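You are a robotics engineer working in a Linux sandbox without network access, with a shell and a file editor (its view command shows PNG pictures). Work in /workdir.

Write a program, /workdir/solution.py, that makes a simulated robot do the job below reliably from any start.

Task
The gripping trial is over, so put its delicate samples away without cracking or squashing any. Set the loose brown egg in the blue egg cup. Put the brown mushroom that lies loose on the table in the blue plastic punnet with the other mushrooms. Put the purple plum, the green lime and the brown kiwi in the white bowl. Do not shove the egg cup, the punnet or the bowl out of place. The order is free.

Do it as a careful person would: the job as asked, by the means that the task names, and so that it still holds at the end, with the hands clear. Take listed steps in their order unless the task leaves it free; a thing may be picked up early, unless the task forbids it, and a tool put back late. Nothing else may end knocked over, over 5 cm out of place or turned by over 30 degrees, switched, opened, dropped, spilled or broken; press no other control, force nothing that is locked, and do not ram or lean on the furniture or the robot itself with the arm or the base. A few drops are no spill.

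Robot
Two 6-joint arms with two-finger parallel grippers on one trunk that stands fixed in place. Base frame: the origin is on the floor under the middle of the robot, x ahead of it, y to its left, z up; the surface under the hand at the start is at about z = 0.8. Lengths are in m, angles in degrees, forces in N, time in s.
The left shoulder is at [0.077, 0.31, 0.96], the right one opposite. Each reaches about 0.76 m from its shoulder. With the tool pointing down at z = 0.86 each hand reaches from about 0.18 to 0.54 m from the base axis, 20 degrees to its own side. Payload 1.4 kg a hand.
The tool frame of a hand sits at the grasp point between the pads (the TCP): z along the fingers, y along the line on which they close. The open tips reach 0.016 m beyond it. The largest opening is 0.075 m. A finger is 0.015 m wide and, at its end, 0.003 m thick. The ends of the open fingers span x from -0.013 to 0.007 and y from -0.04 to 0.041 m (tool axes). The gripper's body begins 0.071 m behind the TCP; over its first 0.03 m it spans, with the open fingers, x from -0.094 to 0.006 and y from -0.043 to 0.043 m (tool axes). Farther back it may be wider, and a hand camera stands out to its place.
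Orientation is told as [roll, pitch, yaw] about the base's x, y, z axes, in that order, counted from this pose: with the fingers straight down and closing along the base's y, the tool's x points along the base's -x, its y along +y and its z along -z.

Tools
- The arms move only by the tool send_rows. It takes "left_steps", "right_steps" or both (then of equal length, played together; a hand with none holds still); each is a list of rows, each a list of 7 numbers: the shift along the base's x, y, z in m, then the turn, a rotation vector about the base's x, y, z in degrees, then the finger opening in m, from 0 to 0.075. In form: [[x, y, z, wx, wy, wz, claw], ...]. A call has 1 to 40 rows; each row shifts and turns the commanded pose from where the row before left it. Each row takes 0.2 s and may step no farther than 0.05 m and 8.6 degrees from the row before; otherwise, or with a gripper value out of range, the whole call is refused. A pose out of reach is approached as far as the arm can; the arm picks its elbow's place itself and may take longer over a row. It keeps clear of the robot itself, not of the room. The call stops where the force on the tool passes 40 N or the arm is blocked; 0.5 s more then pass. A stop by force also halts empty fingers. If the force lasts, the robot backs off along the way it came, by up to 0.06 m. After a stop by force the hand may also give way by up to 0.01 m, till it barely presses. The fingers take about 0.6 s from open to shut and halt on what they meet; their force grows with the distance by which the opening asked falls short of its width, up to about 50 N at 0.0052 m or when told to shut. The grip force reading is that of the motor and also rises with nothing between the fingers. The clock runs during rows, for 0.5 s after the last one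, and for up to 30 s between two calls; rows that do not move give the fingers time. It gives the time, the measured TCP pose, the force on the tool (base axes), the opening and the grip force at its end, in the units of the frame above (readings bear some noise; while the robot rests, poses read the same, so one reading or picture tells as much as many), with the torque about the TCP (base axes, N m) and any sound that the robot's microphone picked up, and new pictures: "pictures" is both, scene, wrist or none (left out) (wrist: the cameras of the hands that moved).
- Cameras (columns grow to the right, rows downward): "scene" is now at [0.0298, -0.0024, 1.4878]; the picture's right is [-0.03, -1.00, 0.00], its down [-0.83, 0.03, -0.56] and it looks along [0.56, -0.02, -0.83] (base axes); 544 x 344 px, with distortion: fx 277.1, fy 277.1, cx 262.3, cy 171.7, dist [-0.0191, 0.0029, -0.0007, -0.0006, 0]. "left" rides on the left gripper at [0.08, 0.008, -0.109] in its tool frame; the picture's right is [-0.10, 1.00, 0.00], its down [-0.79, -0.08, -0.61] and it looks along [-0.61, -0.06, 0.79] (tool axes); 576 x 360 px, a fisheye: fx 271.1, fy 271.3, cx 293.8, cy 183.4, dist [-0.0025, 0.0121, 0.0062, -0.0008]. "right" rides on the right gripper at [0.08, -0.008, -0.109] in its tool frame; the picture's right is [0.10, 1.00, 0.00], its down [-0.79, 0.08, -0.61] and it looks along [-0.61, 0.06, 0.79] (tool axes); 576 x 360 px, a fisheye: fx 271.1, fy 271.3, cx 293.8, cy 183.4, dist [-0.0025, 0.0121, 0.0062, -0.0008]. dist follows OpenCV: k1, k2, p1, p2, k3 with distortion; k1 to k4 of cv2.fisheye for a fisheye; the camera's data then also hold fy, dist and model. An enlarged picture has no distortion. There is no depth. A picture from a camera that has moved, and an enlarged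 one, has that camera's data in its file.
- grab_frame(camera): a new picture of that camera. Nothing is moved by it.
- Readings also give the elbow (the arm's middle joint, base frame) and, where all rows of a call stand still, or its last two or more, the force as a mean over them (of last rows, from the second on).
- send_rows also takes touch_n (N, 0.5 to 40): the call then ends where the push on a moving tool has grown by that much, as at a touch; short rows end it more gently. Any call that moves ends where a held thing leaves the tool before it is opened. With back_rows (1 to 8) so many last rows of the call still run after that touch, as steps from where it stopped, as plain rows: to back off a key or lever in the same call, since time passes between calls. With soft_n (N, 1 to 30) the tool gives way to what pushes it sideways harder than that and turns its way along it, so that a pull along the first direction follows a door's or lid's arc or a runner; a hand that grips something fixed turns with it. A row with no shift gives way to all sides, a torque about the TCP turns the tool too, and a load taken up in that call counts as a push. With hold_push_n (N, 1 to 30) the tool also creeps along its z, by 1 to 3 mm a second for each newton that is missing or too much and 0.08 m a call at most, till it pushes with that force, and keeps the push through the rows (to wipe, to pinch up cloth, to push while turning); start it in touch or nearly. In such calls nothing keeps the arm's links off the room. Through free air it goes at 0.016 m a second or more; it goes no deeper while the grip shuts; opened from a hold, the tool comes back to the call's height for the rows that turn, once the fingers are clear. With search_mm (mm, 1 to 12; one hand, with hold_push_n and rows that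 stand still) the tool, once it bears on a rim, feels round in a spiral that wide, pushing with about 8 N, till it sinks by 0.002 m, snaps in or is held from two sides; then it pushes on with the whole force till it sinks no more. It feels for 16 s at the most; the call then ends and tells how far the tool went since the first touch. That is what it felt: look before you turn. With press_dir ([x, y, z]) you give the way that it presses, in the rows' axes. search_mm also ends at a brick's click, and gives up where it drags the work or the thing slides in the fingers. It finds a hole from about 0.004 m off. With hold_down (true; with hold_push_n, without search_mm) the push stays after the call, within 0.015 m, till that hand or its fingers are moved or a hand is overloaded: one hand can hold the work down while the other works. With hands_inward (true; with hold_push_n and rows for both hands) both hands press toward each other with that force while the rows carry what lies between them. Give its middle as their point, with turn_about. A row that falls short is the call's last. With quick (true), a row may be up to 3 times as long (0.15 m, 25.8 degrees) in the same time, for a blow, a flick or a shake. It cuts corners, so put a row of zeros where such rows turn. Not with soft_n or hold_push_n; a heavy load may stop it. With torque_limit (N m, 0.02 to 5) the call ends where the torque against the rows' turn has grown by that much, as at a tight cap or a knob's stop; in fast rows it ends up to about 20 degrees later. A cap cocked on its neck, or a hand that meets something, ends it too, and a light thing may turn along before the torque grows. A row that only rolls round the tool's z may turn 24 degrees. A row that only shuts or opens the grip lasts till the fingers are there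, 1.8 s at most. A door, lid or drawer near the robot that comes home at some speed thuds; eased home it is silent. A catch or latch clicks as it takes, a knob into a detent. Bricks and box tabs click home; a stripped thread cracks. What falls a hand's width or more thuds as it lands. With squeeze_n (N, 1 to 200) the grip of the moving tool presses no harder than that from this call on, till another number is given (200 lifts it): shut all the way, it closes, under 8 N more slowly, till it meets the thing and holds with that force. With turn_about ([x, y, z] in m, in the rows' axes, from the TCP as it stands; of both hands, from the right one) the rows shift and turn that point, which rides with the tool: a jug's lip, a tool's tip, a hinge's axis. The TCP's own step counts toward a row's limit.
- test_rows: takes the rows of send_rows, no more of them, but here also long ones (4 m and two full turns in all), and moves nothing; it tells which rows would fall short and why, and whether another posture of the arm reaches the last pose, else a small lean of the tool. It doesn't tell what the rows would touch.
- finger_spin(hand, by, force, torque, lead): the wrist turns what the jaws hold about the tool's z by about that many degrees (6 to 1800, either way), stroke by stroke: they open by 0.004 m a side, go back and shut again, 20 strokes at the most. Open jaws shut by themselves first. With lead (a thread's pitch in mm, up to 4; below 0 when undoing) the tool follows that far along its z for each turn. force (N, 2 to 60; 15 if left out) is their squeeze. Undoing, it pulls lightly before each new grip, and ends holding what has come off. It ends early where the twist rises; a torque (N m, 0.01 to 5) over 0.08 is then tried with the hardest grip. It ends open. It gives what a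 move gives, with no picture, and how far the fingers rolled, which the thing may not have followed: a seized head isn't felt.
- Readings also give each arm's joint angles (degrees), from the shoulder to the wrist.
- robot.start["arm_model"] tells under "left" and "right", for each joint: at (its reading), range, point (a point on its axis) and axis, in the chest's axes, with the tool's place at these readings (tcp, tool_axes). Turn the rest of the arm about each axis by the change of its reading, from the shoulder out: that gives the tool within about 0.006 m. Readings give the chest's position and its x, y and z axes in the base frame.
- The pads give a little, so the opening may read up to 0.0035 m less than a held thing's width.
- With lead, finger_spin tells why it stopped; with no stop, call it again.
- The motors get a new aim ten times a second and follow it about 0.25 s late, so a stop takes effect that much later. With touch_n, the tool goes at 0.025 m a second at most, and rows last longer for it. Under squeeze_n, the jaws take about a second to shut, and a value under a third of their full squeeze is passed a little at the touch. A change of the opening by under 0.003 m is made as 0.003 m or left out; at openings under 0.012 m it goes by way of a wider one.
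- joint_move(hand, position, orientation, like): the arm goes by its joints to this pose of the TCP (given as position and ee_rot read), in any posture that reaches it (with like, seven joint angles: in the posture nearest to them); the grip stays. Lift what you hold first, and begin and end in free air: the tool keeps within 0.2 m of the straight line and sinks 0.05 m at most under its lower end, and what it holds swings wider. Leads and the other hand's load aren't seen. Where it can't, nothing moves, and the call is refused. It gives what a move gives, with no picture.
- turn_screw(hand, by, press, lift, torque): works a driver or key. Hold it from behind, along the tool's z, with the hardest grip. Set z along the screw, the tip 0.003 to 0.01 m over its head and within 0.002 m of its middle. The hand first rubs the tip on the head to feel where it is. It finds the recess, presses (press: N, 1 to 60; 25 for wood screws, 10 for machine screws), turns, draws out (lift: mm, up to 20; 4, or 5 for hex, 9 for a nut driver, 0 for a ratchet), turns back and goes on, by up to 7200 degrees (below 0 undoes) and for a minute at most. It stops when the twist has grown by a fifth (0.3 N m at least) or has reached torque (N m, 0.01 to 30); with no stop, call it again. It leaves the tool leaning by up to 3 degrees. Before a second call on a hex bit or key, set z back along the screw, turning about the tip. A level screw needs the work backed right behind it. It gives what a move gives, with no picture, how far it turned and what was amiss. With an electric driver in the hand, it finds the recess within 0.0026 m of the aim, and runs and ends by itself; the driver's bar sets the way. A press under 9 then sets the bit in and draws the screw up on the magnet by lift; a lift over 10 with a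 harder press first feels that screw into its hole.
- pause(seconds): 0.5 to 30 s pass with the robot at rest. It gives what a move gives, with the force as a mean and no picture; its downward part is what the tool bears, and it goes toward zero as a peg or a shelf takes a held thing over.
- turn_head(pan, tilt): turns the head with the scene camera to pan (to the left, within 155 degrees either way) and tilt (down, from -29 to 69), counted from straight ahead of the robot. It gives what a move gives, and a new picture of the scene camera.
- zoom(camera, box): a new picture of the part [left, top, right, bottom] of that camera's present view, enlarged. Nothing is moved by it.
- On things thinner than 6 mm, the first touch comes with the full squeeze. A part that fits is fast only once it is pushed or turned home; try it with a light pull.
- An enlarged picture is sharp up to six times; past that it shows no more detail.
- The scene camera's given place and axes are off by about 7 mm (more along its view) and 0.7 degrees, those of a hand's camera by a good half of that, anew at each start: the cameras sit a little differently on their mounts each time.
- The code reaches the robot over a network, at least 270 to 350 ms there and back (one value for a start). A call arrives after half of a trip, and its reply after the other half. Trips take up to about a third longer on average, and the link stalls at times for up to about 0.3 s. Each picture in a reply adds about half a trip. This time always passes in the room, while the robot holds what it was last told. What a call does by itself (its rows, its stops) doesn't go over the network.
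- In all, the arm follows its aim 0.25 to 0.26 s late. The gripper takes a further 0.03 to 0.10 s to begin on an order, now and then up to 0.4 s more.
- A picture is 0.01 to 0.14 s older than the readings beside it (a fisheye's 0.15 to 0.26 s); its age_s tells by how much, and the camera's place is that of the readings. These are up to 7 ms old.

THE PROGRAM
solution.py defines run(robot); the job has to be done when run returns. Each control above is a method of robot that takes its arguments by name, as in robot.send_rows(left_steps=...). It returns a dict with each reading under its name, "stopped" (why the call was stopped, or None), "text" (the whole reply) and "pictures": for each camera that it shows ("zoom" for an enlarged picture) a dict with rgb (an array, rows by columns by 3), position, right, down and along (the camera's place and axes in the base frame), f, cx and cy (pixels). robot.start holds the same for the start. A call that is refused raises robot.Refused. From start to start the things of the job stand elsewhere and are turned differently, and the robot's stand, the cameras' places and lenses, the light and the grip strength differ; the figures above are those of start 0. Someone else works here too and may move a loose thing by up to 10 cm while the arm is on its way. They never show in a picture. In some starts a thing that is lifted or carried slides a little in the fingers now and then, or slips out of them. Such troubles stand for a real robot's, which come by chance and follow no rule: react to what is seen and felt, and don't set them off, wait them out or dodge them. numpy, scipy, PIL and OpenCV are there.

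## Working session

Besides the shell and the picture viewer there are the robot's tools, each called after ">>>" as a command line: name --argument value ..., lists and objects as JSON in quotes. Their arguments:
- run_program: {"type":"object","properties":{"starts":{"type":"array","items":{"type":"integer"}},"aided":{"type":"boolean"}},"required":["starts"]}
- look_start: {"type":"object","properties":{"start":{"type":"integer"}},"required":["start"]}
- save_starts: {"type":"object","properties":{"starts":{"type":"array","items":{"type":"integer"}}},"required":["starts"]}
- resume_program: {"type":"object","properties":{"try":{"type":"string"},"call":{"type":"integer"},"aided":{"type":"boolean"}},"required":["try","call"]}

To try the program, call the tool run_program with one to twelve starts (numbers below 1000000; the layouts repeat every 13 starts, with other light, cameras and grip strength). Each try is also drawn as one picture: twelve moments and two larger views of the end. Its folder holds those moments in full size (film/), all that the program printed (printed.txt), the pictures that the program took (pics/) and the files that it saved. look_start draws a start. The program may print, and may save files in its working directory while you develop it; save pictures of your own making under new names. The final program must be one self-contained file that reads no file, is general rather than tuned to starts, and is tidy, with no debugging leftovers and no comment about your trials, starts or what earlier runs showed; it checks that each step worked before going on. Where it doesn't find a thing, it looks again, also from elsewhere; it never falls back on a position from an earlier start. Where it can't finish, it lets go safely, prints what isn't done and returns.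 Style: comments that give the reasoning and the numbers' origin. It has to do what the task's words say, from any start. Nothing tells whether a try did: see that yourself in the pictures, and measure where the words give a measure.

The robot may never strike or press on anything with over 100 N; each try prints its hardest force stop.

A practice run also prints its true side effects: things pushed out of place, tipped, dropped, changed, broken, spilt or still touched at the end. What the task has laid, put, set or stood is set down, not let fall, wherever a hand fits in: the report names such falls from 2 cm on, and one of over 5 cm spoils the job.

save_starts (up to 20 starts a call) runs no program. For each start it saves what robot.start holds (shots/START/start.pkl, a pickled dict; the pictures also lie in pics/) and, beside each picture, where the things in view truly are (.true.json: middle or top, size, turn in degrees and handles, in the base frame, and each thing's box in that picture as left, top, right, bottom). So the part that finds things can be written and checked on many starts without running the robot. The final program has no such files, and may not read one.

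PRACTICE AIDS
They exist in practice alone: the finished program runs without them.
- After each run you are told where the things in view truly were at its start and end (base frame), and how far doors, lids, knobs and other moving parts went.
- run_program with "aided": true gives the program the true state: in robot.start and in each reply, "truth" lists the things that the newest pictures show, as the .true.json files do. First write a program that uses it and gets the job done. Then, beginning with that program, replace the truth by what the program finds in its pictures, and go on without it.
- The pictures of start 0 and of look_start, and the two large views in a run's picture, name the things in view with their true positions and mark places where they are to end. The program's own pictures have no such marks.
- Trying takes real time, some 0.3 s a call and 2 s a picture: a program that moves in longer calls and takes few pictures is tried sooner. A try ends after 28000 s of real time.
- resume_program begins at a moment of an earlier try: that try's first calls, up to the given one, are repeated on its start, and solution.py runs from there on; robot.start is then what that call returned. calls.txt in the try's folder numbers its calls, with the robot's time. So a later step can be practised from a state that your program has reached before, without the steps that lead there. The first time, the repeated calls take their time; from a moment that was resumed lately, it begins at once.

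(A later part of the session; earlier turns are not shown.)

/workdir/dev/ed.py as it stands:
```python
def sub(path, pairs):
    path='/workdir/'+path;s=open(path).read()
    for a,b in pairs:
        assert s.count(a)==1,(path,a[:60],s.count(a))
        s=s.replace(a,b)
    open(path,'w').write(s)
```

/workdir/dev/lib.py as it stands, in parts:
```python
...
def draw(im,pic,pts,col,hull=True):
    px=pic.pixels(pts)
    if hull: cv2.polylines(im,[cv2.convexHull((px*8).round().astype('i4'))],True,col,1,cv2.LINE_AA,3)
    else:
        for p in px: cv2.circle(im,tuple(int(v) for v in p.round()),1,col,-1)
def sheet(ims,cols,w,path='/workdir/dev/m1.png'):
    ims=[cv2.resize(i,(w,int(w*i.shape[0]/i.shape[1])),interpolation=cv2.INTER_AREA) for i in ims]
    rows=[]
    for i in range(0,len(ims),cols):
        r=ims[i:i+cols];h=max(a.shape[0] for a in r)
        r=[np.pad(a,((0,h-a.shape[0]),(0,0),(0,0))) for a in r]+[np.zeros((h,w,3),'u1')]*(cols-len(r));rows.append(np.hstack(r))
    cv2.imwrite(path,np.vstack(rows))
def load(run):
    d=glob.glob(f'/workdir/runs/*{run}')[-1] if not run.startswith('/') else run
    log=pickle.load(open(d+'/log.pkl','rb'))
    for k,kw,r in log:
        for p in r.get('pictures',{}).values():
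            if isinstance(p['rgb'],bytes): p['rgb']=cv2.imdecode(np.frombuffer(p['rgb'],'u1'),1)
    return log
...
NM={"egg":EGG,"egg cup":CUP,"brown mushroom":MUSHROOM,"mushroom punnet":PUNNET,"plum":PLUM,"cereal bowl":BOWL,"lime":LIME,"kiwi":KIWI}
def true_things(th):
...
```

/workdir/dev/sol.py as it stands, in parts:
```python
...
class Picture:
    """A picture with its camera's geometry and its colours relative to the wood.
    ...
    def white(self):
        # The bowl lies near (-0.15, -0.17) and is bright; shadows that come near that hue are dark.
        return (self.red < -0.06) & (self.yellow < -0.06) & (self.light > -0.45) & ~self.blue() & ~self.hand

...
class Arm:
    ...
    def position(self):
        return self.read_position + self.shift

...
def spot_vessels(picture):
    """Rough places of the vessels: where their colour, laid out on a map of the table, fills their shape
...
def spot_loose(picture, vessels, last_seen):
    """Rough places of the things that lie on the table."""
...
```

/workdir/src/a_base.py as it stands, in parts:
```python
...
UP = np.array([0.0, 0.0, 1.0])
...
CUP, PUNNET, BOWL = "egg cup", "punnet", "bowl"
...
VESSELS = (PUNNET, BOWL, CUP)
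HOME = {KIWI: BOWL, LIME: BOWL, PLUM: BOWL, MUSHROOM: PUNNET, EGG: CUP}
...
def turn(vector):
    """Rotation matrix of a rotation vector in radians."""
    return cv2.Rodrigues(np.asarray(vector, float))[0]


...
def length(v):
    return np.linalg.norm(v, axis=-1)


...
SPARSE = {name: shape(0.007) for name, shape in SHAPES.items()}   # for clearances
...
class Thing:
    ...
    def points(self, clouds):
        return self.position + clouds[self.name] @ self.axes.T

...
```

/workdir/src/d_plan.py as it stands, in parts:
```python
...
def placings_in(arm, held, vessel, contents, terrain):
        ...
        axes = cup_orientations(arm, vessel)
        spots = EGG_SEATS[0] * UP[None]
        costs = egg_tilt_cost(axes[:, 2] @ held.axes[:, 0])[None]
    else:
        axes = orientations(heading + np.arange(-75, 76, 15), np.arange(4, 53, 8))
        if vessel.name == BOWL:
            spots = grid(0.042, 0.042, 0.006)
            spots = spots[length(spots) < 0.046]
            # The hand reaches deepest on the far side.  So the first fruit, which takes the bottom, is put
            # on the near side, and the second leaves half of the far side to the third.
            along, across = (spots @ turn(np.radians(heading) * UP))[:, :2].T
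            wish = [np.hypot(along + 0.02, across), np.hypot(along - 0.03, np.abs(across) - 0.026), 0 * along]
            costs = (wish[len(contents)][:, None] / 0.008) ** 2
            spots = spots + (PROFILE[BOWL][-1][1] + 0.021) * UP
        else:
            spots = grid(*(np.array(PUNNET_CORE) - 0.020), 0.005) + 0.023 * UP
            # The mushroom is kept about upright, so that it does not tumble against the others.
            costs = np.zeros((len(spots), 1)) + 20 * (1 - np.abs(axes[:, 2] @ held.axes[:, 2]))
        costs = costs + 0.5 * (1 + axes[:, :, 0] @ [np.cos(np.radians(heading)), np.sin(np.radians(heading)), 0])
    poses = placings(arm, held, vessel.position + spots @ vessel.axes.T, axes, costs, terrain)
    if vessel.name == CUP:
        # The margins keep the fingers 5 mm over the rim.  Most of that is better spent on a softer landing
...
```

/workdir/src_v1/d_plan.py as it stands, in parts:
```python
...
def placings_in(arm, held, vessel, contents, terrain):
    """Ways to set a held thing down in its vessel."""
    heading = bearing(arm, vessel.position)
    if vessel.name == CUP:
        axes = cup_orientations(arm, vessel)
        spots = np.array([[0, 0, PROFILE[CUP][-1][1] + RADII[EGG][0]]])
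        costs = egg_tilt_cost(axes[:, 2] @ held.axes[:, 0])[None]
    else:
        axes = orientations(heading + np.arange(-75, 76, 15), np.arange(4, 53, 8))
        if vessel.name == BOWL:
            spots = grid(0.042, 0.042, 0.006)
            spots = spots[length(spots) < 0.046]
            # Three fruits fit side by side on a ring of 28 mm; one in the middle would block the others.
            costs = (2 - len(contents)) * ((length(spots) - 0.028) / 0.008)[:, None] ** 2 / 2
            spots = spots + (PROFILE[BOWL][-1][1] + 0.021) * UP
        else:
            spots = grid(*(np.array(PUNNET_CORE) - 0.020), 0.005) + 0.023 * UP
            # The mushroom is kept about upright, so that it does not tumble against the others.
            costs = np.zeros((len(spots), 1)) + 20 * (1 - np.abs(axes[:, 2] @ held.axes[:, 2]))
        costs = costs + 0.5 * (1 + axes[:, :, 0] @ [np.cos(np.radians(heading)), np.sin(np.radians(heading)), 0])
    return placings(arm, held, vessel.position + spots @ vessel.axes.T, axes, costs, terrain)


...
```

```bash
cd /workdir; sed -n 128,222p src/b_see.py; cat dev/tail.py; cat dev/st.py; cat dev/n.sh; cat dev/build.py; ls runs | tail -30
```

```text
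        for window in (0.12, 0.08, 0.05):
            near = sample[(np.abs(sample[:, 1:] - wood[1:]) < window).all(1)]
            if len(near) < 0.04 * u.size:
                return guess
            wood = np.median(near[near[:, 0] >= np.percentile(near[:, 0], 30)], 0)
        return wood

    def cover(self, points):
        """Mask of the convex body with these surface points."""
        corners = cv2.convexHull(np.clip(self.pixels(points), -3000, 3000).round().astype(np.int32))
        return cv2.fillConvexPoly(np.zeros(self.size, np.uint8), corners, 1).astype(bool)

    def hand_mask(self):
        arm = self.arm
        parts = [np.vstack(finger_edges(arm.opening, side, 0.005, FINGER[i:i + 2]))
                 for side in (1, -1) for i in range(len(FINGER) - 1)]
        parts.append(np.array([(x, y, -0.058) for x in (FINGER_FRONT, -0.098) for y in np.linspace(-0.07, 0.07, 9)]))
        return np.any([self.cover(arm.position + part @ arm.axes.T) for part in parts], 0)

    def blue(self):
        # Blue plastic lies near (-0.75, -0.75); the bluest wall or floor stays above a sum of -0.75.
        return (self.red + self.yellow < -0.8) & (self.yellow < -0.4) & ~self.hand

    def white(self):
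        # The bowl lies near (-0.15, -0.17) and is bright; shadows that come near that hue are dark.
        return (self.red < -0.06) & (self.yellow < -0.06) & (self.light > -0.45) & ~self.blue() & ~self.hand

    def produce(self):
        # Egg, mushroom, kiwi and plum are redder than wood by 0.13 or more: the edge is at half that.
        # The lime is greener than the yellow mat behind the things, and less bright.
        green = (self.yellow - 2 * self.red - 0.5 * np.maximum(self.light, 0) > 0.55) & (self.yellow > 0.05)
        brown = self.red + 0.12 * np.abs(self.yellow) * (self.red > 0.02) > 0.08
        mask = brown | green
        if self.held:   # its side towards the palm is black
            near = gap_to(self.cover(self.held.points(SPARSE))) < 0.015 * self.scale(self.held.position)
            mask |= near & (self.light < -1.6) & ~self.blue()
        return mask & ~self.hand

    def bare(self):
        """Wood, lit or in shadow."""
        return (np.abs(self.red + 0.02) < 0.09) & (np.abs(self.yellow + 0.02) < 0.14) & (self.light > -1.2)

    def vacancy(self, thing):
        """The share of a thing, less a margin of 8 mm, in whose place the wood or the yellow mat shows."""
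        points = thing.points(COLOURED)
        points = points - 0.008 * unit(points - points.mean(0))
        u, v = self.pixels(points[self.shows(points)]).round().astype(int).T
        ground = (self.yellow > -0.1) & (self.light > -1.2) & ~self.produce() & ~self.white()
        return ground[v, u].sum() / len(points)

    def lumps(self, mask, least):
        """Split a mask into round lumps of at least this radius in pixels, also where they touch.

        Each lump grows from the deepest point that is left.
        """
        mask = cleaned(mask, self.f / 300)
        labels, _ = ndimage.label(mask)
        left = gap_to(~np.pad(mask, 1))[1:-1, 1:-1].copy()
        v, u = np.indices(self.size, np.float32)
        seeds = []
        while len(seeds) < 24 and left.max() >= least:
            row, column = np.unravel_index(left.argmax(), self.size)
            radius, own = float(left[row, column]), labels == labels[row, column]
            gap = np.hypot(u - column, v - row) - radius
            left[own & (gap < 0.2 * radius + 0.6 * left)] = 0
            seeds.append((np.where(own & (gap < 0.8 * radius), gap, np.inf), np.array([column, row]), radius))
        nearest = np.min([gap for gap, _, _ in seeds] + [np.full(self.size, 1e9)], 0)
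        return [Lump(gap == nearest, middle, radius) for gap, middle, radius in seeds]

    def tint_misfit(self, mask, name):
        """How unlike the named thing's colour a lump is, in squared standard deviations."""
        if self.held and name == self.held.name:
            return 0.0
        tint = np.array([np.median(channel[mask]) for channel in (self.light, self.red, self.yellow)])
        return float((((tint - TINT[name]) / TINT_SPREAD[name]) ** 2).sum())

    def unhidden(self, pixels, hidden):
        """Which pixels are clear of the frame, the hand and the hidden part, by what their outlines may be off."""
        gap = gap_to(np.pad((self.hand | hidden)[1:-1, 1:-1], 1, constant_values=True))
        return ndimage.map_coordinates(gap, np.moveaxis(pixels, -1, 0)[::-1], order=0) > 2 + self.f / 110

    def outline(self, mask, hidden=False):
        """The mask's true edge: not where the hand, the frame or something hidden cuts it, nor its dents."""
        if mask.sum() < 20:
            return None
        contours, _ = cv2.findContours(mask.astype(np.uint8), cv2.RETR_EXTERNAL, cv2.CHAIN_APPROX_NONE)
        edge = np.vstack(contours)[:, 0]
        # The edge runs half a pixel outside the middles of the mask's last pixels.
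        rays = self.rays(edge + 0.5 * unit(edge - edge.mean(0) + 1e-6))
        convex = graze(rays, rays)[0] > -2.0 / self.f
        kept = convex & self.unhidden(edge, hidden)
        count = round(80 * kept.mean())
        if count < 12:
            return None
        return Outline(self.origin, rays[kept][np.linspace(0, kept.sum() - 1, count).astype(int)], self.blur / self.f)


# ======== development only ========
import pickle, time, traceback
np.set_printoptions(precision=1, suppress=True, linewidth=170)
_run = run
LOG, TXT, CAP = [], [], 420
def note(*a): TXT.append(' '.join(str(x) for x in a))
_NM={'egg':EGG,'egg cup':CUP,'brown mushroom':MUSHROOM,'mushroom punnet':PUNNET,'plum':PLUM,'cereal bowl':BOWL,'lime':LIME,'kiwi':KIWI}
class Rec:
    def __init__(s, robot): s.r, s.start, s.Refused, s.truth, s.t, s.n = robot, robot.start, robot.Refused, {}, 0, 0; LOG.append(('start', {}, robot.start))
    def __getattr__(s, k):
        def call(**kw):
            if s.n > CAP: raise RuntimeError('too many calls')
            r = getattr(s.r, k)(**kw); LOG.append((k, kw, r)); s.t = r.get('time', s.t); s.n += 1
            for t in r.get('truth') or []:
                if t['name'] in _NM and t['centre'][0] < 0.95: s.truth[_NM[t['name']]] = t
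            return r
        return call
def hpr(R):
    e = Rotation.from_matrix(R @ DOWN.T).as_euler('ZXY', degrees=True); return np.array([e[0], -e[2], e[1]]).round(0)
def _wrap(cls, name, after):
    f = getattr(cls, name)
    def g(self, *a, **k):
        t = time.process_time()
        try: r = f(self, *a, **k)
        except Setback as e: note('  !', name, e); raise
        after(self, a, r, time.process_time() - t); return r
    setattr(cls, name, g)
def _true(j, n):
    t = j.robot.truth.get(n)
    if t is None: return None
    p = np.array(t['centre'])
    if n in VESSELS: p[2] = TABLE
    if n == MUSHROOM: p[2] += 0.0048
    return p
def _err(j, t):
    p = _true(j, t.name); return '' if p is None else f'err{(t.position - p) * 1000}'
def _lie(t): a = t.axes[:, 0]; return f'h{np.degrees(np.arctan2(a[1], a[0])):.0f}/d{-np.degrees(np.arcsin(a[2])):.0f}'
SAID = {}
def _survey(j, a, r, dt):
    note(f'#{j.robot.n} t={j.robot.t:.0f} SURVEY cpu{dt:.1f} done', sorted(j.done()), {k: len(v) for k, v in j.contents.items()})
    for t in j.everything():
        if t.name in j.things and length(SAID.get(t.name, 0) - t.position) > 1e-4: SAID[t.name] = t.position; note('     ', t.name, t.position * 1000, _lie(t), _err(j, t))
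def _look(j, a, r, dt):
    arm, f = a[0], (a[1:] or [None])[0]
    s = f'#{j.robot.n} t={j.robot.t:.0f} look {arm.side} {f} cpu{dt:.1f} at{arm.position * 1000}{hpr(arm.axes)} shift{arm.shift * 1000} twist{turn_between(np.eye(3), arm.twist)}'
    if f: s += f' {_lie(j.things[f])} {_err(j, j.things[f])}'
    if arm.held: s += f' held{arm.held.position * 1000} {_err(j, arm.held.out_of(arm.position, arm.axes))}'
    note(s)
_fit, TWICE = fit, []
def fit(things, *a):
    r = _fit(things, *a)
    if len(a) > 1 and (TWICE.append(0) or len(TWICE) % 2 == 0): note('        fit', ' '.join(f'{t.name[:5]}:{len(t.outlines[0].rays)}/{m * 1000:.1f}/{length(t.position - g.position) * 1000:.0f}' for t, g, m in zip(r.things, things, r.misses)))
    return r
_wrap(Job, 'survey', _survey); _wrap(Job, 'look', _look)
def _appr(j, a, r, dt):
    arm = a[0]
    note(f'#{j.robot.n} t={j.robot.t:.0f} ARRIVED {a[1]} cpu{dt:.1f} at{arm.position * 1000}{hpr(arm.axes)}')
    if VERBOSE: j.robot.grab_frame(camera=arm.side)
    if arm.held:
        h = arm.held.out_of(arm.position, arm.axes); note('      release', h.position * 1000, _lie(h), _err(j, h), 'true', _true(j, h.name) is not None and _true(j, h.name) * 1000, j.robot.truth.get(h.name, {}).get('tilt'))
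_wrap(Job, 'approach', _appr)
_wrap(Job, 'cost_with', lambda j, a, r, dt: note('   cost', a[0].side, a[1], round(r, 1), f'cpu{dt:.1f}'))
_wrap(Job, 'take', lambda j, a, r, dt: note(f'#{j.robot.n} TOOK', a[1], 'opening', a[0].opening, 'held', a[0].held.position * 1000))
_wrap(Job, 'move', lambda *a: None)
def _insp(j, a, r, dt):
    v = j.things[a[0]]; e = _true(j, a[0]); e = 0 if e is None else v.position - e
    note(f'#{j.robot.n} inspect', a[0], 'hand' if a[1].arm else 'head', len(j.contents[a[0]]), *[f'{t.name}{t.position * 1000}{_err(j, t.out_of(v.position - e, np.eye(3)))}' for t in j.contents[a[0]] if t.name != FILLING])
_wrap(Job, 'inspect', _insp)
_wrap(Picture, 'vacancy', lambda p, a, r, dt: r > 0.1 and note('      vacancy', 'hand' if p.arm else 'head', a[0].name, round(r, 2)))
VERBOSE = False
def run(robot):
    global VERBOSE
    VERBOSE = 'truth' in robot.start
    t = time.time()
    try: _run(Rec(robot))
    except Exception: note(traceback.format_exc()); print(traceback.format_exc()[-600:])
    finally:
        note('real', round(time.time() - t))
        for k, kw, r in LOG:
            for p in r.get('pictures', {}).values():
                if isinstance(p['rgb'], np.ndarray): p['rgb'] = cv2.imencode('.png', p['rgb'])[1].tobytes()
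        pickle.dump(LOG, open('log.pkl', 'wb')); open('notes.txt', 'w').write('\n'.join(TXT) + '\n')
        pickle.dump(STATES, open('states.pkl', 'wb'))
STATES = {}
def _plain(t): return t and (t.name, t.position, t.axes, [(o.origin, o.rays, o.blur, o.traced) for o in t.outlines])
def _snap(name):
    f = getattr(Job, name)
    def g(j, *a):
        STATES[j.robot.n + 1] = dict(call=name, side=a and a[0].side, focus=(a[1:] or [None])[0], things=[_plain(t) for t in j.things.values()],
            contents={k: [_plain(t) for t in v] for k, v in j.contents.items()}, handled=set(j.handled), last_seen=dict(j.last_seen), truth=dict(j.robot.truth),
            arms={m.side: {**{k: v for k, v in vars(m).items() if k not in ('robot', 'kinematics')}, 'held': _plain(m.held)} for m in j.arms})
        return f(j, *a)
    setattr(Job, name, g)
_snap('look'); _snap('survey')
"""restore(run, n) -> job at the look/survey that begins with call n"""
from lib import *
import sol
_L={}
def thing(p): return p and Thing(p[0],p[1].copy(),p[2].copy(),tuple(Outline(*o) for o in p[3]))
class Replay:
    def __init__(s,log): s.log,s.start,s.n=log,log[0][2],0
    def grab_frame(s,camera):
        s.n=next(i for i in range(s.n0,len(s.log)) if s.log[i][0]=='grab_frame' and s.log[i][1]['camera']==camera);return s.log[s.n][2]
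    def zoom(s,camera,box):
        if s.log[s.n+1][0]=='zoom': s.n+=1;return s.log[s.n][2]
        return {'pictures':{'zoom':s.log[s.n0][2]['pictures'][camera]}}
def get(run):
    if run not in _L:
        _L.clear();log=load(run);_L[run]=log,pickle.load(open(glob.glob(f'/workdir/runs/*{run}')[-1]+'/states.pkl','rb')),Job(Replay(log))
    return _L[run]
def restore(run,n):
    log,S,job=get(run);s=S[n];job.robot.n0=job.robot.n=n
    job.things={p[0]:thing(p) for p in s['things']};job.contents={k:[thing(p) for p in v] for k,v in s['contents'].items()}
    job.handled,job.last_seen=set(s['handled']),dict(s['last_seen']);job.astray=[]
    for a in job.arms: vars(a).update(s['arms'][a.side]);a.held=thing(a.held)
    o=[r for k,kw,r in log[:n] if k=='turn_head']
    if o: job.overview=Picture(o[-1]['pictures']['scene'])
    T={}
    for k,kw,r in log[:n+1]: T.update({NM[t['name']]:t for t in r.get('truth') or [] if t['name'] in NM and t['centre'][0]<.95})
    job.truth=true_things(T.values());job.raw=T
    return job,{a.side:a for a in job.arms}.get(s['side'] or 0),s['focus']
def looks(run): return [(n,s['focus'],s['arms'][s['side']]['held'] and s['arms'][s['side']]['held'][0]) for n,s in get(run)[1].items() if s['call']=='look']
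SHOW={}
_fh=Job.fit_hand
def fh(s,arm,o,f=None):
    SHOW.update({m:(v.rays@arm.axes) for m,v in o.items()}) if 'first' in SHOW else SHOW.update(first=None);return _fh(s,arm,o,f)
Job.fit_hand=fh
def show(run,n,zoomed=True):
    job,arm,focus=restore(run,n);log=get(run)[0];SHOW.clear();msg=''
    try: job.look(arm,focus)
    except Setback as e: msg=str(e)
    ims=[]
    for m in [n]+[n+1]*(zoomed and log[n+1][0]=='zoom'):
        d=list(log[m][2]['pictures'].values())[0];p=Picture(d,arm.wood,arm);im=d['rgb'][...,::-1].copy()
        for t in job.everything()+[p.held]*bool(p.held):
            if p.shows(t.points(SPARSE)).any() and t.name!=FILLING: draw(im,p,t.points(COLOURED),(0,255,0))
        for o in SHOW.values():
            if o is not None: draw(im,p,p.origin+o@arm.axes.T,(0,0,255),False)
        cv2.putText(im,f'{run} {m} {msg}',(5,20),0,.6,(0,255,0),2);ims.append(im)
    return ims
if __name__=='__main__':
    ims=[]
    for a in sys.argv[1:]:
        run,ns=a.split(':')
        for n in ns.split(','): ims+=show(run,int(n))
    sheet(ims,2,520)
#!/bin/bash
# usage: n.sh RUN [grep pattern]
grep -v "  fit " /workdir/runs/*$1/notes.txt | sed 's/  */ /g; s/ cpu[0-9.]*//; s/\[ /[/g; s/ \]/]/g' | grep -E "${2:-.}" | cut -c1-${3:-210}
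import glob,sys
src=''.join(open(f).read() for f in sorted(glob.glob('/workdir/src/[a-y]_*.py')))
if sys.argv[1:]!=['clean']: src+=open('/workdir/dev/tail.py').read()
open('/workdir/solution.py','w').write(src);compile(src,'s','exec')
002_start0
003_start0
004_start0
004_start11
004_start6
005_start0
005_start11
005_start6
007_start11
008_start0
009_start0
009_start5
010_start1
010_start3
011_start10
011_start11
011_start12
011_start2
011_start4
011_start7
011_start8
011_start9
```

```bash
cd /workdir/dev; python - <<'EOF'
from ed import sub
sub('src/d_plan.py',[("""            # The hand reaches deepest on the far side.  So the first fruit, which takes the bottom, is put
            # on the near side, and the second leaves half of the far side to the third.
            along, across = (spots @ turn(np.radians(heading) * UP))[:, :2].T
            wish = [np.hypot(along + 0.02, across), np.hypot(along - 0.03, np.abs(across) - 0.026), 0 * along]
            costs = (wish[len(contents)][:, None] / 0.008) ** 2
""","""            # Three fruits fit side by side on a ring of 28 mm; one in the middle would block the others.
            costs = (2 - len(contents)) * ((length(spots) - 0.028) / 0.008)[:, None] ** 2 / 2
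""")])
EOF
cat lib.py; cat t.py; cat v2.py; ls ../shots | wc -l; ls ../shots
```

```text
import glob,pickle,json,sys,time
src=''.join(open(f).read() for f in sorted(glob.glob('/workdir/src/[a-y]_*.py')))
open('/workdir/dev/sol.py','w').write(src)
sys.path.insert(0,'/workdir/dev')
from sol import *
np.set_printoptions(precision=1,suppress=True,linewidth=170)
def tool_of(r,h): return np.array(r[h+'_position']),Rotation.from_euler('xyz',r[h+'_ee_rot'],degrees=True).as_matrix()@DOWN,r[h+'_opening']
def draw(im,pic,pts,col,hull=True):
    px=pic.pixels(pts)
    if hull: cv2.polylines(im,[cv2.convexHull((px*8).round().astype('i4'))],True,col,1,cv2.LINE_AA,3)
    else:
        for p in px: cv2.circle(im,tuple(int(v) for v in p.round()),1,col,-1)
def sheet(ims,cols,w,path='/workdir/dev/m1.png'):
    ims=[cv2.resize(i,(w,int(w*i.shape[0]/i.shape[1])),interpolation=cv2.INTER_AREA) for i in ims]
    rows=[]
    for i in range(0,len(ims),cols):
        r=ims[i:i+cols];h=max(a.shape[0] for a in r)
        r=[np.pad(a,((0,h-a.shape[0]),(0,0),(0,0))) for a in r]+[np.zeros((h,w,3),'u1')]*(cols-len(r));rows.append(np.hstack(r))
    cv2.imwrite(path,np.vstack(rows))
def load(run):
    d=glob.glob(f'/workdir/runs/*{run}')[-1] if not run.startswith('/') else run
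    log=pickle.load(open(d+'/log.pkl','rb'))
    for k,kw,r in log:
        for p in r.get('pictures',{}).values():
            if isinstance(p['rgb'],bytes): p['rgb']=cv2.imdecode(np.frombuffer(p['rgb'],'u1'),1)
    return log
def pics(log,ns,cols=3,w=480):
    ims=[]
    for n in ns:
        for p in log[n][2].get('pictures',{}).values():
            im=p['rgb'][...,::-1].copy();cv2.putText(im,str(n),(5,20),0,.7,(0,255,0),2);ims.append(im)
    sheet(ims,cols,w)
NM={"egg":EGG,"egg cup":CUP,"brown mushroom":MUSHROOM,"mushroom punnet":PUNNET,"plum":PLUM,"cereal bowl":BOWL,"lime":LIME,"kiwi":KIWI}
def true_things(th):
    W={}
    for t in th:
        if t['name'] in NM:
            n=NM[t['name']];p=np.array(t['centre'])
            if n in VESSELS: p[2]=TABLE
            if n==MUSHROOM and t.get('tilt',0)<25: p[2]+=0.0048
            W[n]=Thing(n,p)
    return W
class FakeRobot:
    def __init__(s,log): s.start=log[0][2]
def views(run):
    """yield (n, camera, Picture, arm, truth things, wide picture)"""
    log=load(run);arms={h:Arm(FakeRobot(log),h) for h in('left','right')};W={};wide=None
    for n,(k,kw,r) in enumerate(log):
        if 'left_position' in r:
            for a in arms.values(): a.read(r)
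        W={**W,**true_things(r.get('truth') or [])}
        if n and r.get('pictures'):
            cam=kw.get('camera','scene');arm=arms.get(cam);d=list(r['pictures'].values())[0]
            yield n,cam,k=='zoom',d,arm,W
from lib import *
for k in range(0,40):
    r=pickle.load(open(f'/workdir/shots/{k}/start.pkl','rb'));W=true_things(json.load(open(f'/workdir/shots/{k}/pics/000_scene.true.json'))['things'])
    p=Picture(r['pictures']['scene']);V=spot_vessels(p);L=spot_loose(p,V.values(),{});A={**V,**L}
    bad=[f"{n[:5]}:"+('MISS' if n not in A else 'extra%s'%(A[n].position[:2]*1000) if n not in W else '%d,%d'%tuple((A[n].position-W[n].position)[:2]*1000)) for n in [*VESSELS,*HOME] if (n in A)!=(n in W) or (n in A and length((A[n].position-W[n].position)[:2])>.028)]
    if bad: print(k,*bad)
from lib import *
ims=[]
for k in map(int,sys.argv[1:]):
    r=pickle.load(open(f'/workdir/shots/{k}/start.pkl','rb'))
    p=Picture(r['pictures']['scene']);V=spot_vessels(p);L=spot_loose(p,V.values(),{})
    im=np.ascontiguousarray(r['pictures']['scene']['rgb'][...,::-1]);im[p.blue()]=(255,0,255)
    for t in {**V,**L}.values(): draw(im,p,t.points(SPARSE),(0,255,0))
    ims.append(im)
sheet(ims,2,544)
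40
0
1
10
11
12
13
14
15
16
17
18
19
2
20
21
22
23
24
25
26
27
28
29
3
30
31
32
33
34
35
36
37
38
39
4
5
6
7
8
9
```

```bash
cd /workdir/dev; cat > ov.py <<'EOF'
# all overview pictures of runs: spot_vessels / spot_loose against the truth
from lib import *
def overviews(runs):
    for run in runs:
        log=load(run);T={}
        for n,(k,kw,r) in enumerate(log):
            if k=='turn_head':
                T={**T,**{NM[t['name']]:t for t in r.get('truth') or [] if t['name'] in NM and t['centre'][0]<.95}}
                yield run,n,r['pictures']['scene'],dict(T)
if __name__=='__main__':
    import os
    data=[]
    for d in sorted(glob.glob('/workdir/runs/0[01]*')):
        if os.path.exists(d+'/log.pkl') and d.split('/')[-1]>='008':
            data+=list(overviews([d]))
    pickle.dump(data,open('ov.pkl','wb'));print(len(data))
EOF
python ov.py; cat > ov2.py <<'EOF'
from lib import *
data=pickle.load(open('ov.pkl','rb'));ims=[]
def inside(W,n): return n in HOME and HOME[n] in W and length((W[n].position-W[HOME[n]].position)[:2])<{BOWL:.06,CUP:.02,PUNNET:.075}[HOME[n]] 
for run,n,d,T in data:
    W=true_things(T.values());p=Picture(d);V=spot_vessels(p);L=spot_loose(p,V.values(),{});A={**V,**L}
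    W={k:v for k,v in W.items() if not inside(W,k)}
    bad=[f"{n[:5]}:"+('MISS' if n not in A else 'extra%s'%(A[n].position[:2]*1000) if n not in W else '%d,%d'%tuple((A[n].position-W[n].position)[:2]*1000)) for n in [*VESSELS,*HOME] if (n in A)!=(n in W) or (n in A and length((A[n].position-W[n].position)[:2])>.028)]
    if bad:
        print(run[-11:],n,*bad);im=np.ascontiguousarray(d['rgb'][...,::-1]);
        if 'w' in sys.argv: im[p.white()]=(255,0,255)
        for t in A.values(): draw(im,p,t.points(SPARSE),(0,255,0))
        cv2.putText(im,f'{run[-7:]} {n}',(5,20),0,.6,(0,255,0),2);ims.append(im)
if ims: sheet(ims[::max(1,len(ims)//6)][:6],2,544)
EOF
python ov2.py w
```

```text
152
/008_start0 373 egg:MISS
/008_start0 377 egg:MISS
/008_start0 379 egg:MISS
/008_start0 427 egg:MISS
/008_start0 475 egg:MISS
/008_start0 521 egg:MISS
/008_start0 566 egg:MISS
/008_start0 602 egg:MISS
/008_start0 604 egg:MISS
/008_start0 608 egg:MISS
/008_start0 643 egg:MISS
/008_start0 684 egg:MISS
/008_start0 724 egg:MISS
/008_start0 727 egg:MISS
/008_start0 729 egg:MISS
/010_start1 5 punne:-27,-10 egg c:-32,-23 egg:-30,-17
/010_start1 39 punne:-27,-10 egg c:-32,-23 egg:-31,-17
/010_start1 63 punne:-27,-10 egg c:-32,-23 egg:-27,-20
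/010_start1 87 punne:-27,-10 egg c:-32,-23 egg:-27,-20
/010_start1 108 punne:-27,-10 egg c:-32,-23 egg:-31,-17
/010_start1 136 punne:-27,-10 egg c:-32,-25
011_start12 91 plum:extra[ 680.6 -172.1]
011_start12 94 plum:extra[ 674.9 -179.7]
011_start12 101 plum:extra[ 680.6 -172.1]
011_start12 126 plum:extra[ 680.6 -172.1]
011_start12 132 plum:extra[ 680.6 -172.1]
011_start12 138 plum:extra[ 680.6 -172.1]
011_start12 140 plum:extra[ 680.6 -176.2]
011_start12 142 plum:extra[ 680.6 -176.2]
011_start12 147 plum:extra[ 663.7 -186.5]
011_start12 154 plum:extra[ 680.6 -172.1]
011_start12 157 plum:extra[ 680.6 -176.2]
011_start12 159 plum:extra[ 680.6 -176.2]
011_start12 164 plum:extra[ 680.6 -172.1]
011_start12 171 plum:extra[ 680.6 -172.1]
/011_start2 100 bowl:-256,-195 lime:extra[570.2 -16.1] plum:extra[544.6 -64.4]
/011_start2 104 bowl:-256,-195 lime:extra[573.9 -19.1] plum:extra[544.6 -64.4]
/011_start2 111 bowl:-256,-195 lime:extra[573.9 -19.1] plum:extra[544.6 -64.4]
/011_start2 135 bowl:-256,-195 lime:extra[570.2 -16.1] mushr:extra[544.6 -64.4]
/011_start2 162 bowl:-256,-195 lime:extra[570.2 -16.1] mushr:extra[544.6 -64.4]
/011_start2 180 bowl:-256,-195 lime:extra[581.4 -13.3] mushr:extra[548.2 -58.8]
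/011_start2 188 bowl:-256,-195 lime:extra[581.4 -13.3] mushr:extra[548.2 -58.8]
/011_start2 193 bowl:-256,-195 kiwi:extra[600.7 -84.8] lime:extra[589.1 -19.3] mushr:extra[548.2 -58.8]
/011_start2 201 bowl:-256,-195 lime:extra[581.4 -13.3] mushr:extra[548.2 -58.8]
/011_start2 209 bowl:-256,-195 lime:extra[581.4 -13.3] mushr:extra[548.2 -58.8]
/011_start2 216 bowl:-256,-195 lime:extra[581.4 -13.3] mushr:extra[548.2 -58.8]
/011_start2 222 bowl:-256,-195 lime:extra[581.4 -13.3] mushr:extra[551.8 -59. ]
/011_start2 227 bowl:-256,-195 lime:extra[581.4 -13.3] mushr:extra[548.2 -58.8]
/011_start2 232 bowl:-256,-195 kiwi:extra[ 585.3 -101.6] lime:extra[581.4 -13.3] mushr:extra[548.2 -58.8]
/011_start2 238 bowl:-256,-195 kiwi:extra[ 581.5 -101.3] lime:extra[581.4 -13.3] mushr:extra[548.2 -58.8]
/011_start2 243 bowl:-256,-195 lime:extra[581.4 -13.3] mushr:extra[548.2 -58.8]
/011_start2 253 bowl:-256,-195 lime:extra[581.4 -13.3] mushr:extra[548.2 -58.8]
/011_start2 261 bowl:-256,-195 lime:extra[581.4 -13.3] mushr:extra[548.2 -58.8]
/011_start2 268 bowl:-256,-195 kiwi:extra[ 581.5 -101.3] lime:extra[589.1 -19.3] mushr:extra[548.2 -58.8]
/011_start2 275 bowl:-256,-195 lime:extra[581.4 -13.3] mushr:extra[548.2 -58.8]
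/011_start2 283 bowl:-256,-195 kiwi:extra[ 581.5 -101.3] lime:extra[581.4 -13.3] mushr:extra[548.2 -58.8]
/011_start2 290 bowl:-256,-195 kiwi:extra[596.8 -90.5] lime:extra[585.2 -16.3] mushr:extra[548.2 -58.8]
/011_start4 114 plum:extra[ 606.4 -147.1]
/011_start4 118 plum:extra[ 610.5 -147.5]
/011_start8 89 plum:extra[ 632.3 -229. ]
/011_start8 92 bowl:-258,-120 kiwi:extra[ 605.1 -142.9] lime:extra[ 583.  -187.6] plum:extra[ 632.3 -229. ]
/011_start8 96 plum:extra[ 632.3 -229. ]
/011_start8 122 plum:extra[ 632.3 -229. ]
/011_start8 129 plum:extra[ 632.3 -225.5]
/011_start8 158 bowl:151,-459 kiwi:extra[ 609.6 -143.3] lime:extra[ 583.  -187.6] plum:extra[ 632.3 -225.5] egg:extra[696.4 340.7]
/011_start8 163 bowl:-258,-120 kiwi:extra[ 609.6 -143.3] lime:extra[ 583.  -187.6] plum:extra[ 632.3 -225.5] egg:extra[696.4 340.7]
/011_start8 165 plum:extra[ 632.3 -225.5] egg:extra[696.4 340.7]
/011_start8 168 plum:extra[ 632.3 -225.5] egg:extra[696.4 340.7]
/011_start8 169 bowl:151,-459 kiwi:extra[ 609.6 -143.3] lime:extra[ 583.  -187.6] plum:extra[ 632.3 -225.5] egg:extra[696.4 340.7]
/011_start8 171 bowl:151,-459 kiwi:extra[ 605.1 -142.9] lime:extra[ 583.  -187.6] plum:extra[ 632.3 -225.5] egg:extra[696.4 340.7]
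/011_start8 173 bowl:151,-459 kiwi:extra[ 609.6 -143.3] lime:extra[ 583.  -187.6] plum:extra[ 632.3 -225.5] egg:extra[696.4 340.7]
/011_start8 175 plum:extra[ 632.3 -225.5] egg:extra[696.4 340.7]
/011_start8 178 plum:extra[ 632.3 -229. ] egg:extra[696.4 340.7]
/011_start8 179 plum:extra[ 623.1 -231. ] egg:extra[696.4 340.7]
/011_start8 181 plum:extra[ 632.3 -225.5] egg:extra[696.4 340.7]
/011_start8 183 plum:extra[ 632.3 -229. ] egg:extra[696.4 340.7]
/011_start8 184 bowl:151,-459 kiwi:extra[ 614.1 -147.2] lime:extra[ 583.  -187.6] plum:extra[ 632.3 -229. ] egg:extra[696.4 340.7]
/011_start8 187 plum:extra[ 623.1 -231. ] egg:extra[696.4 340.7]
/011_start8 191 plum:extra[ 632.3 -229. ] egg:extra[696.4 340.7]
```

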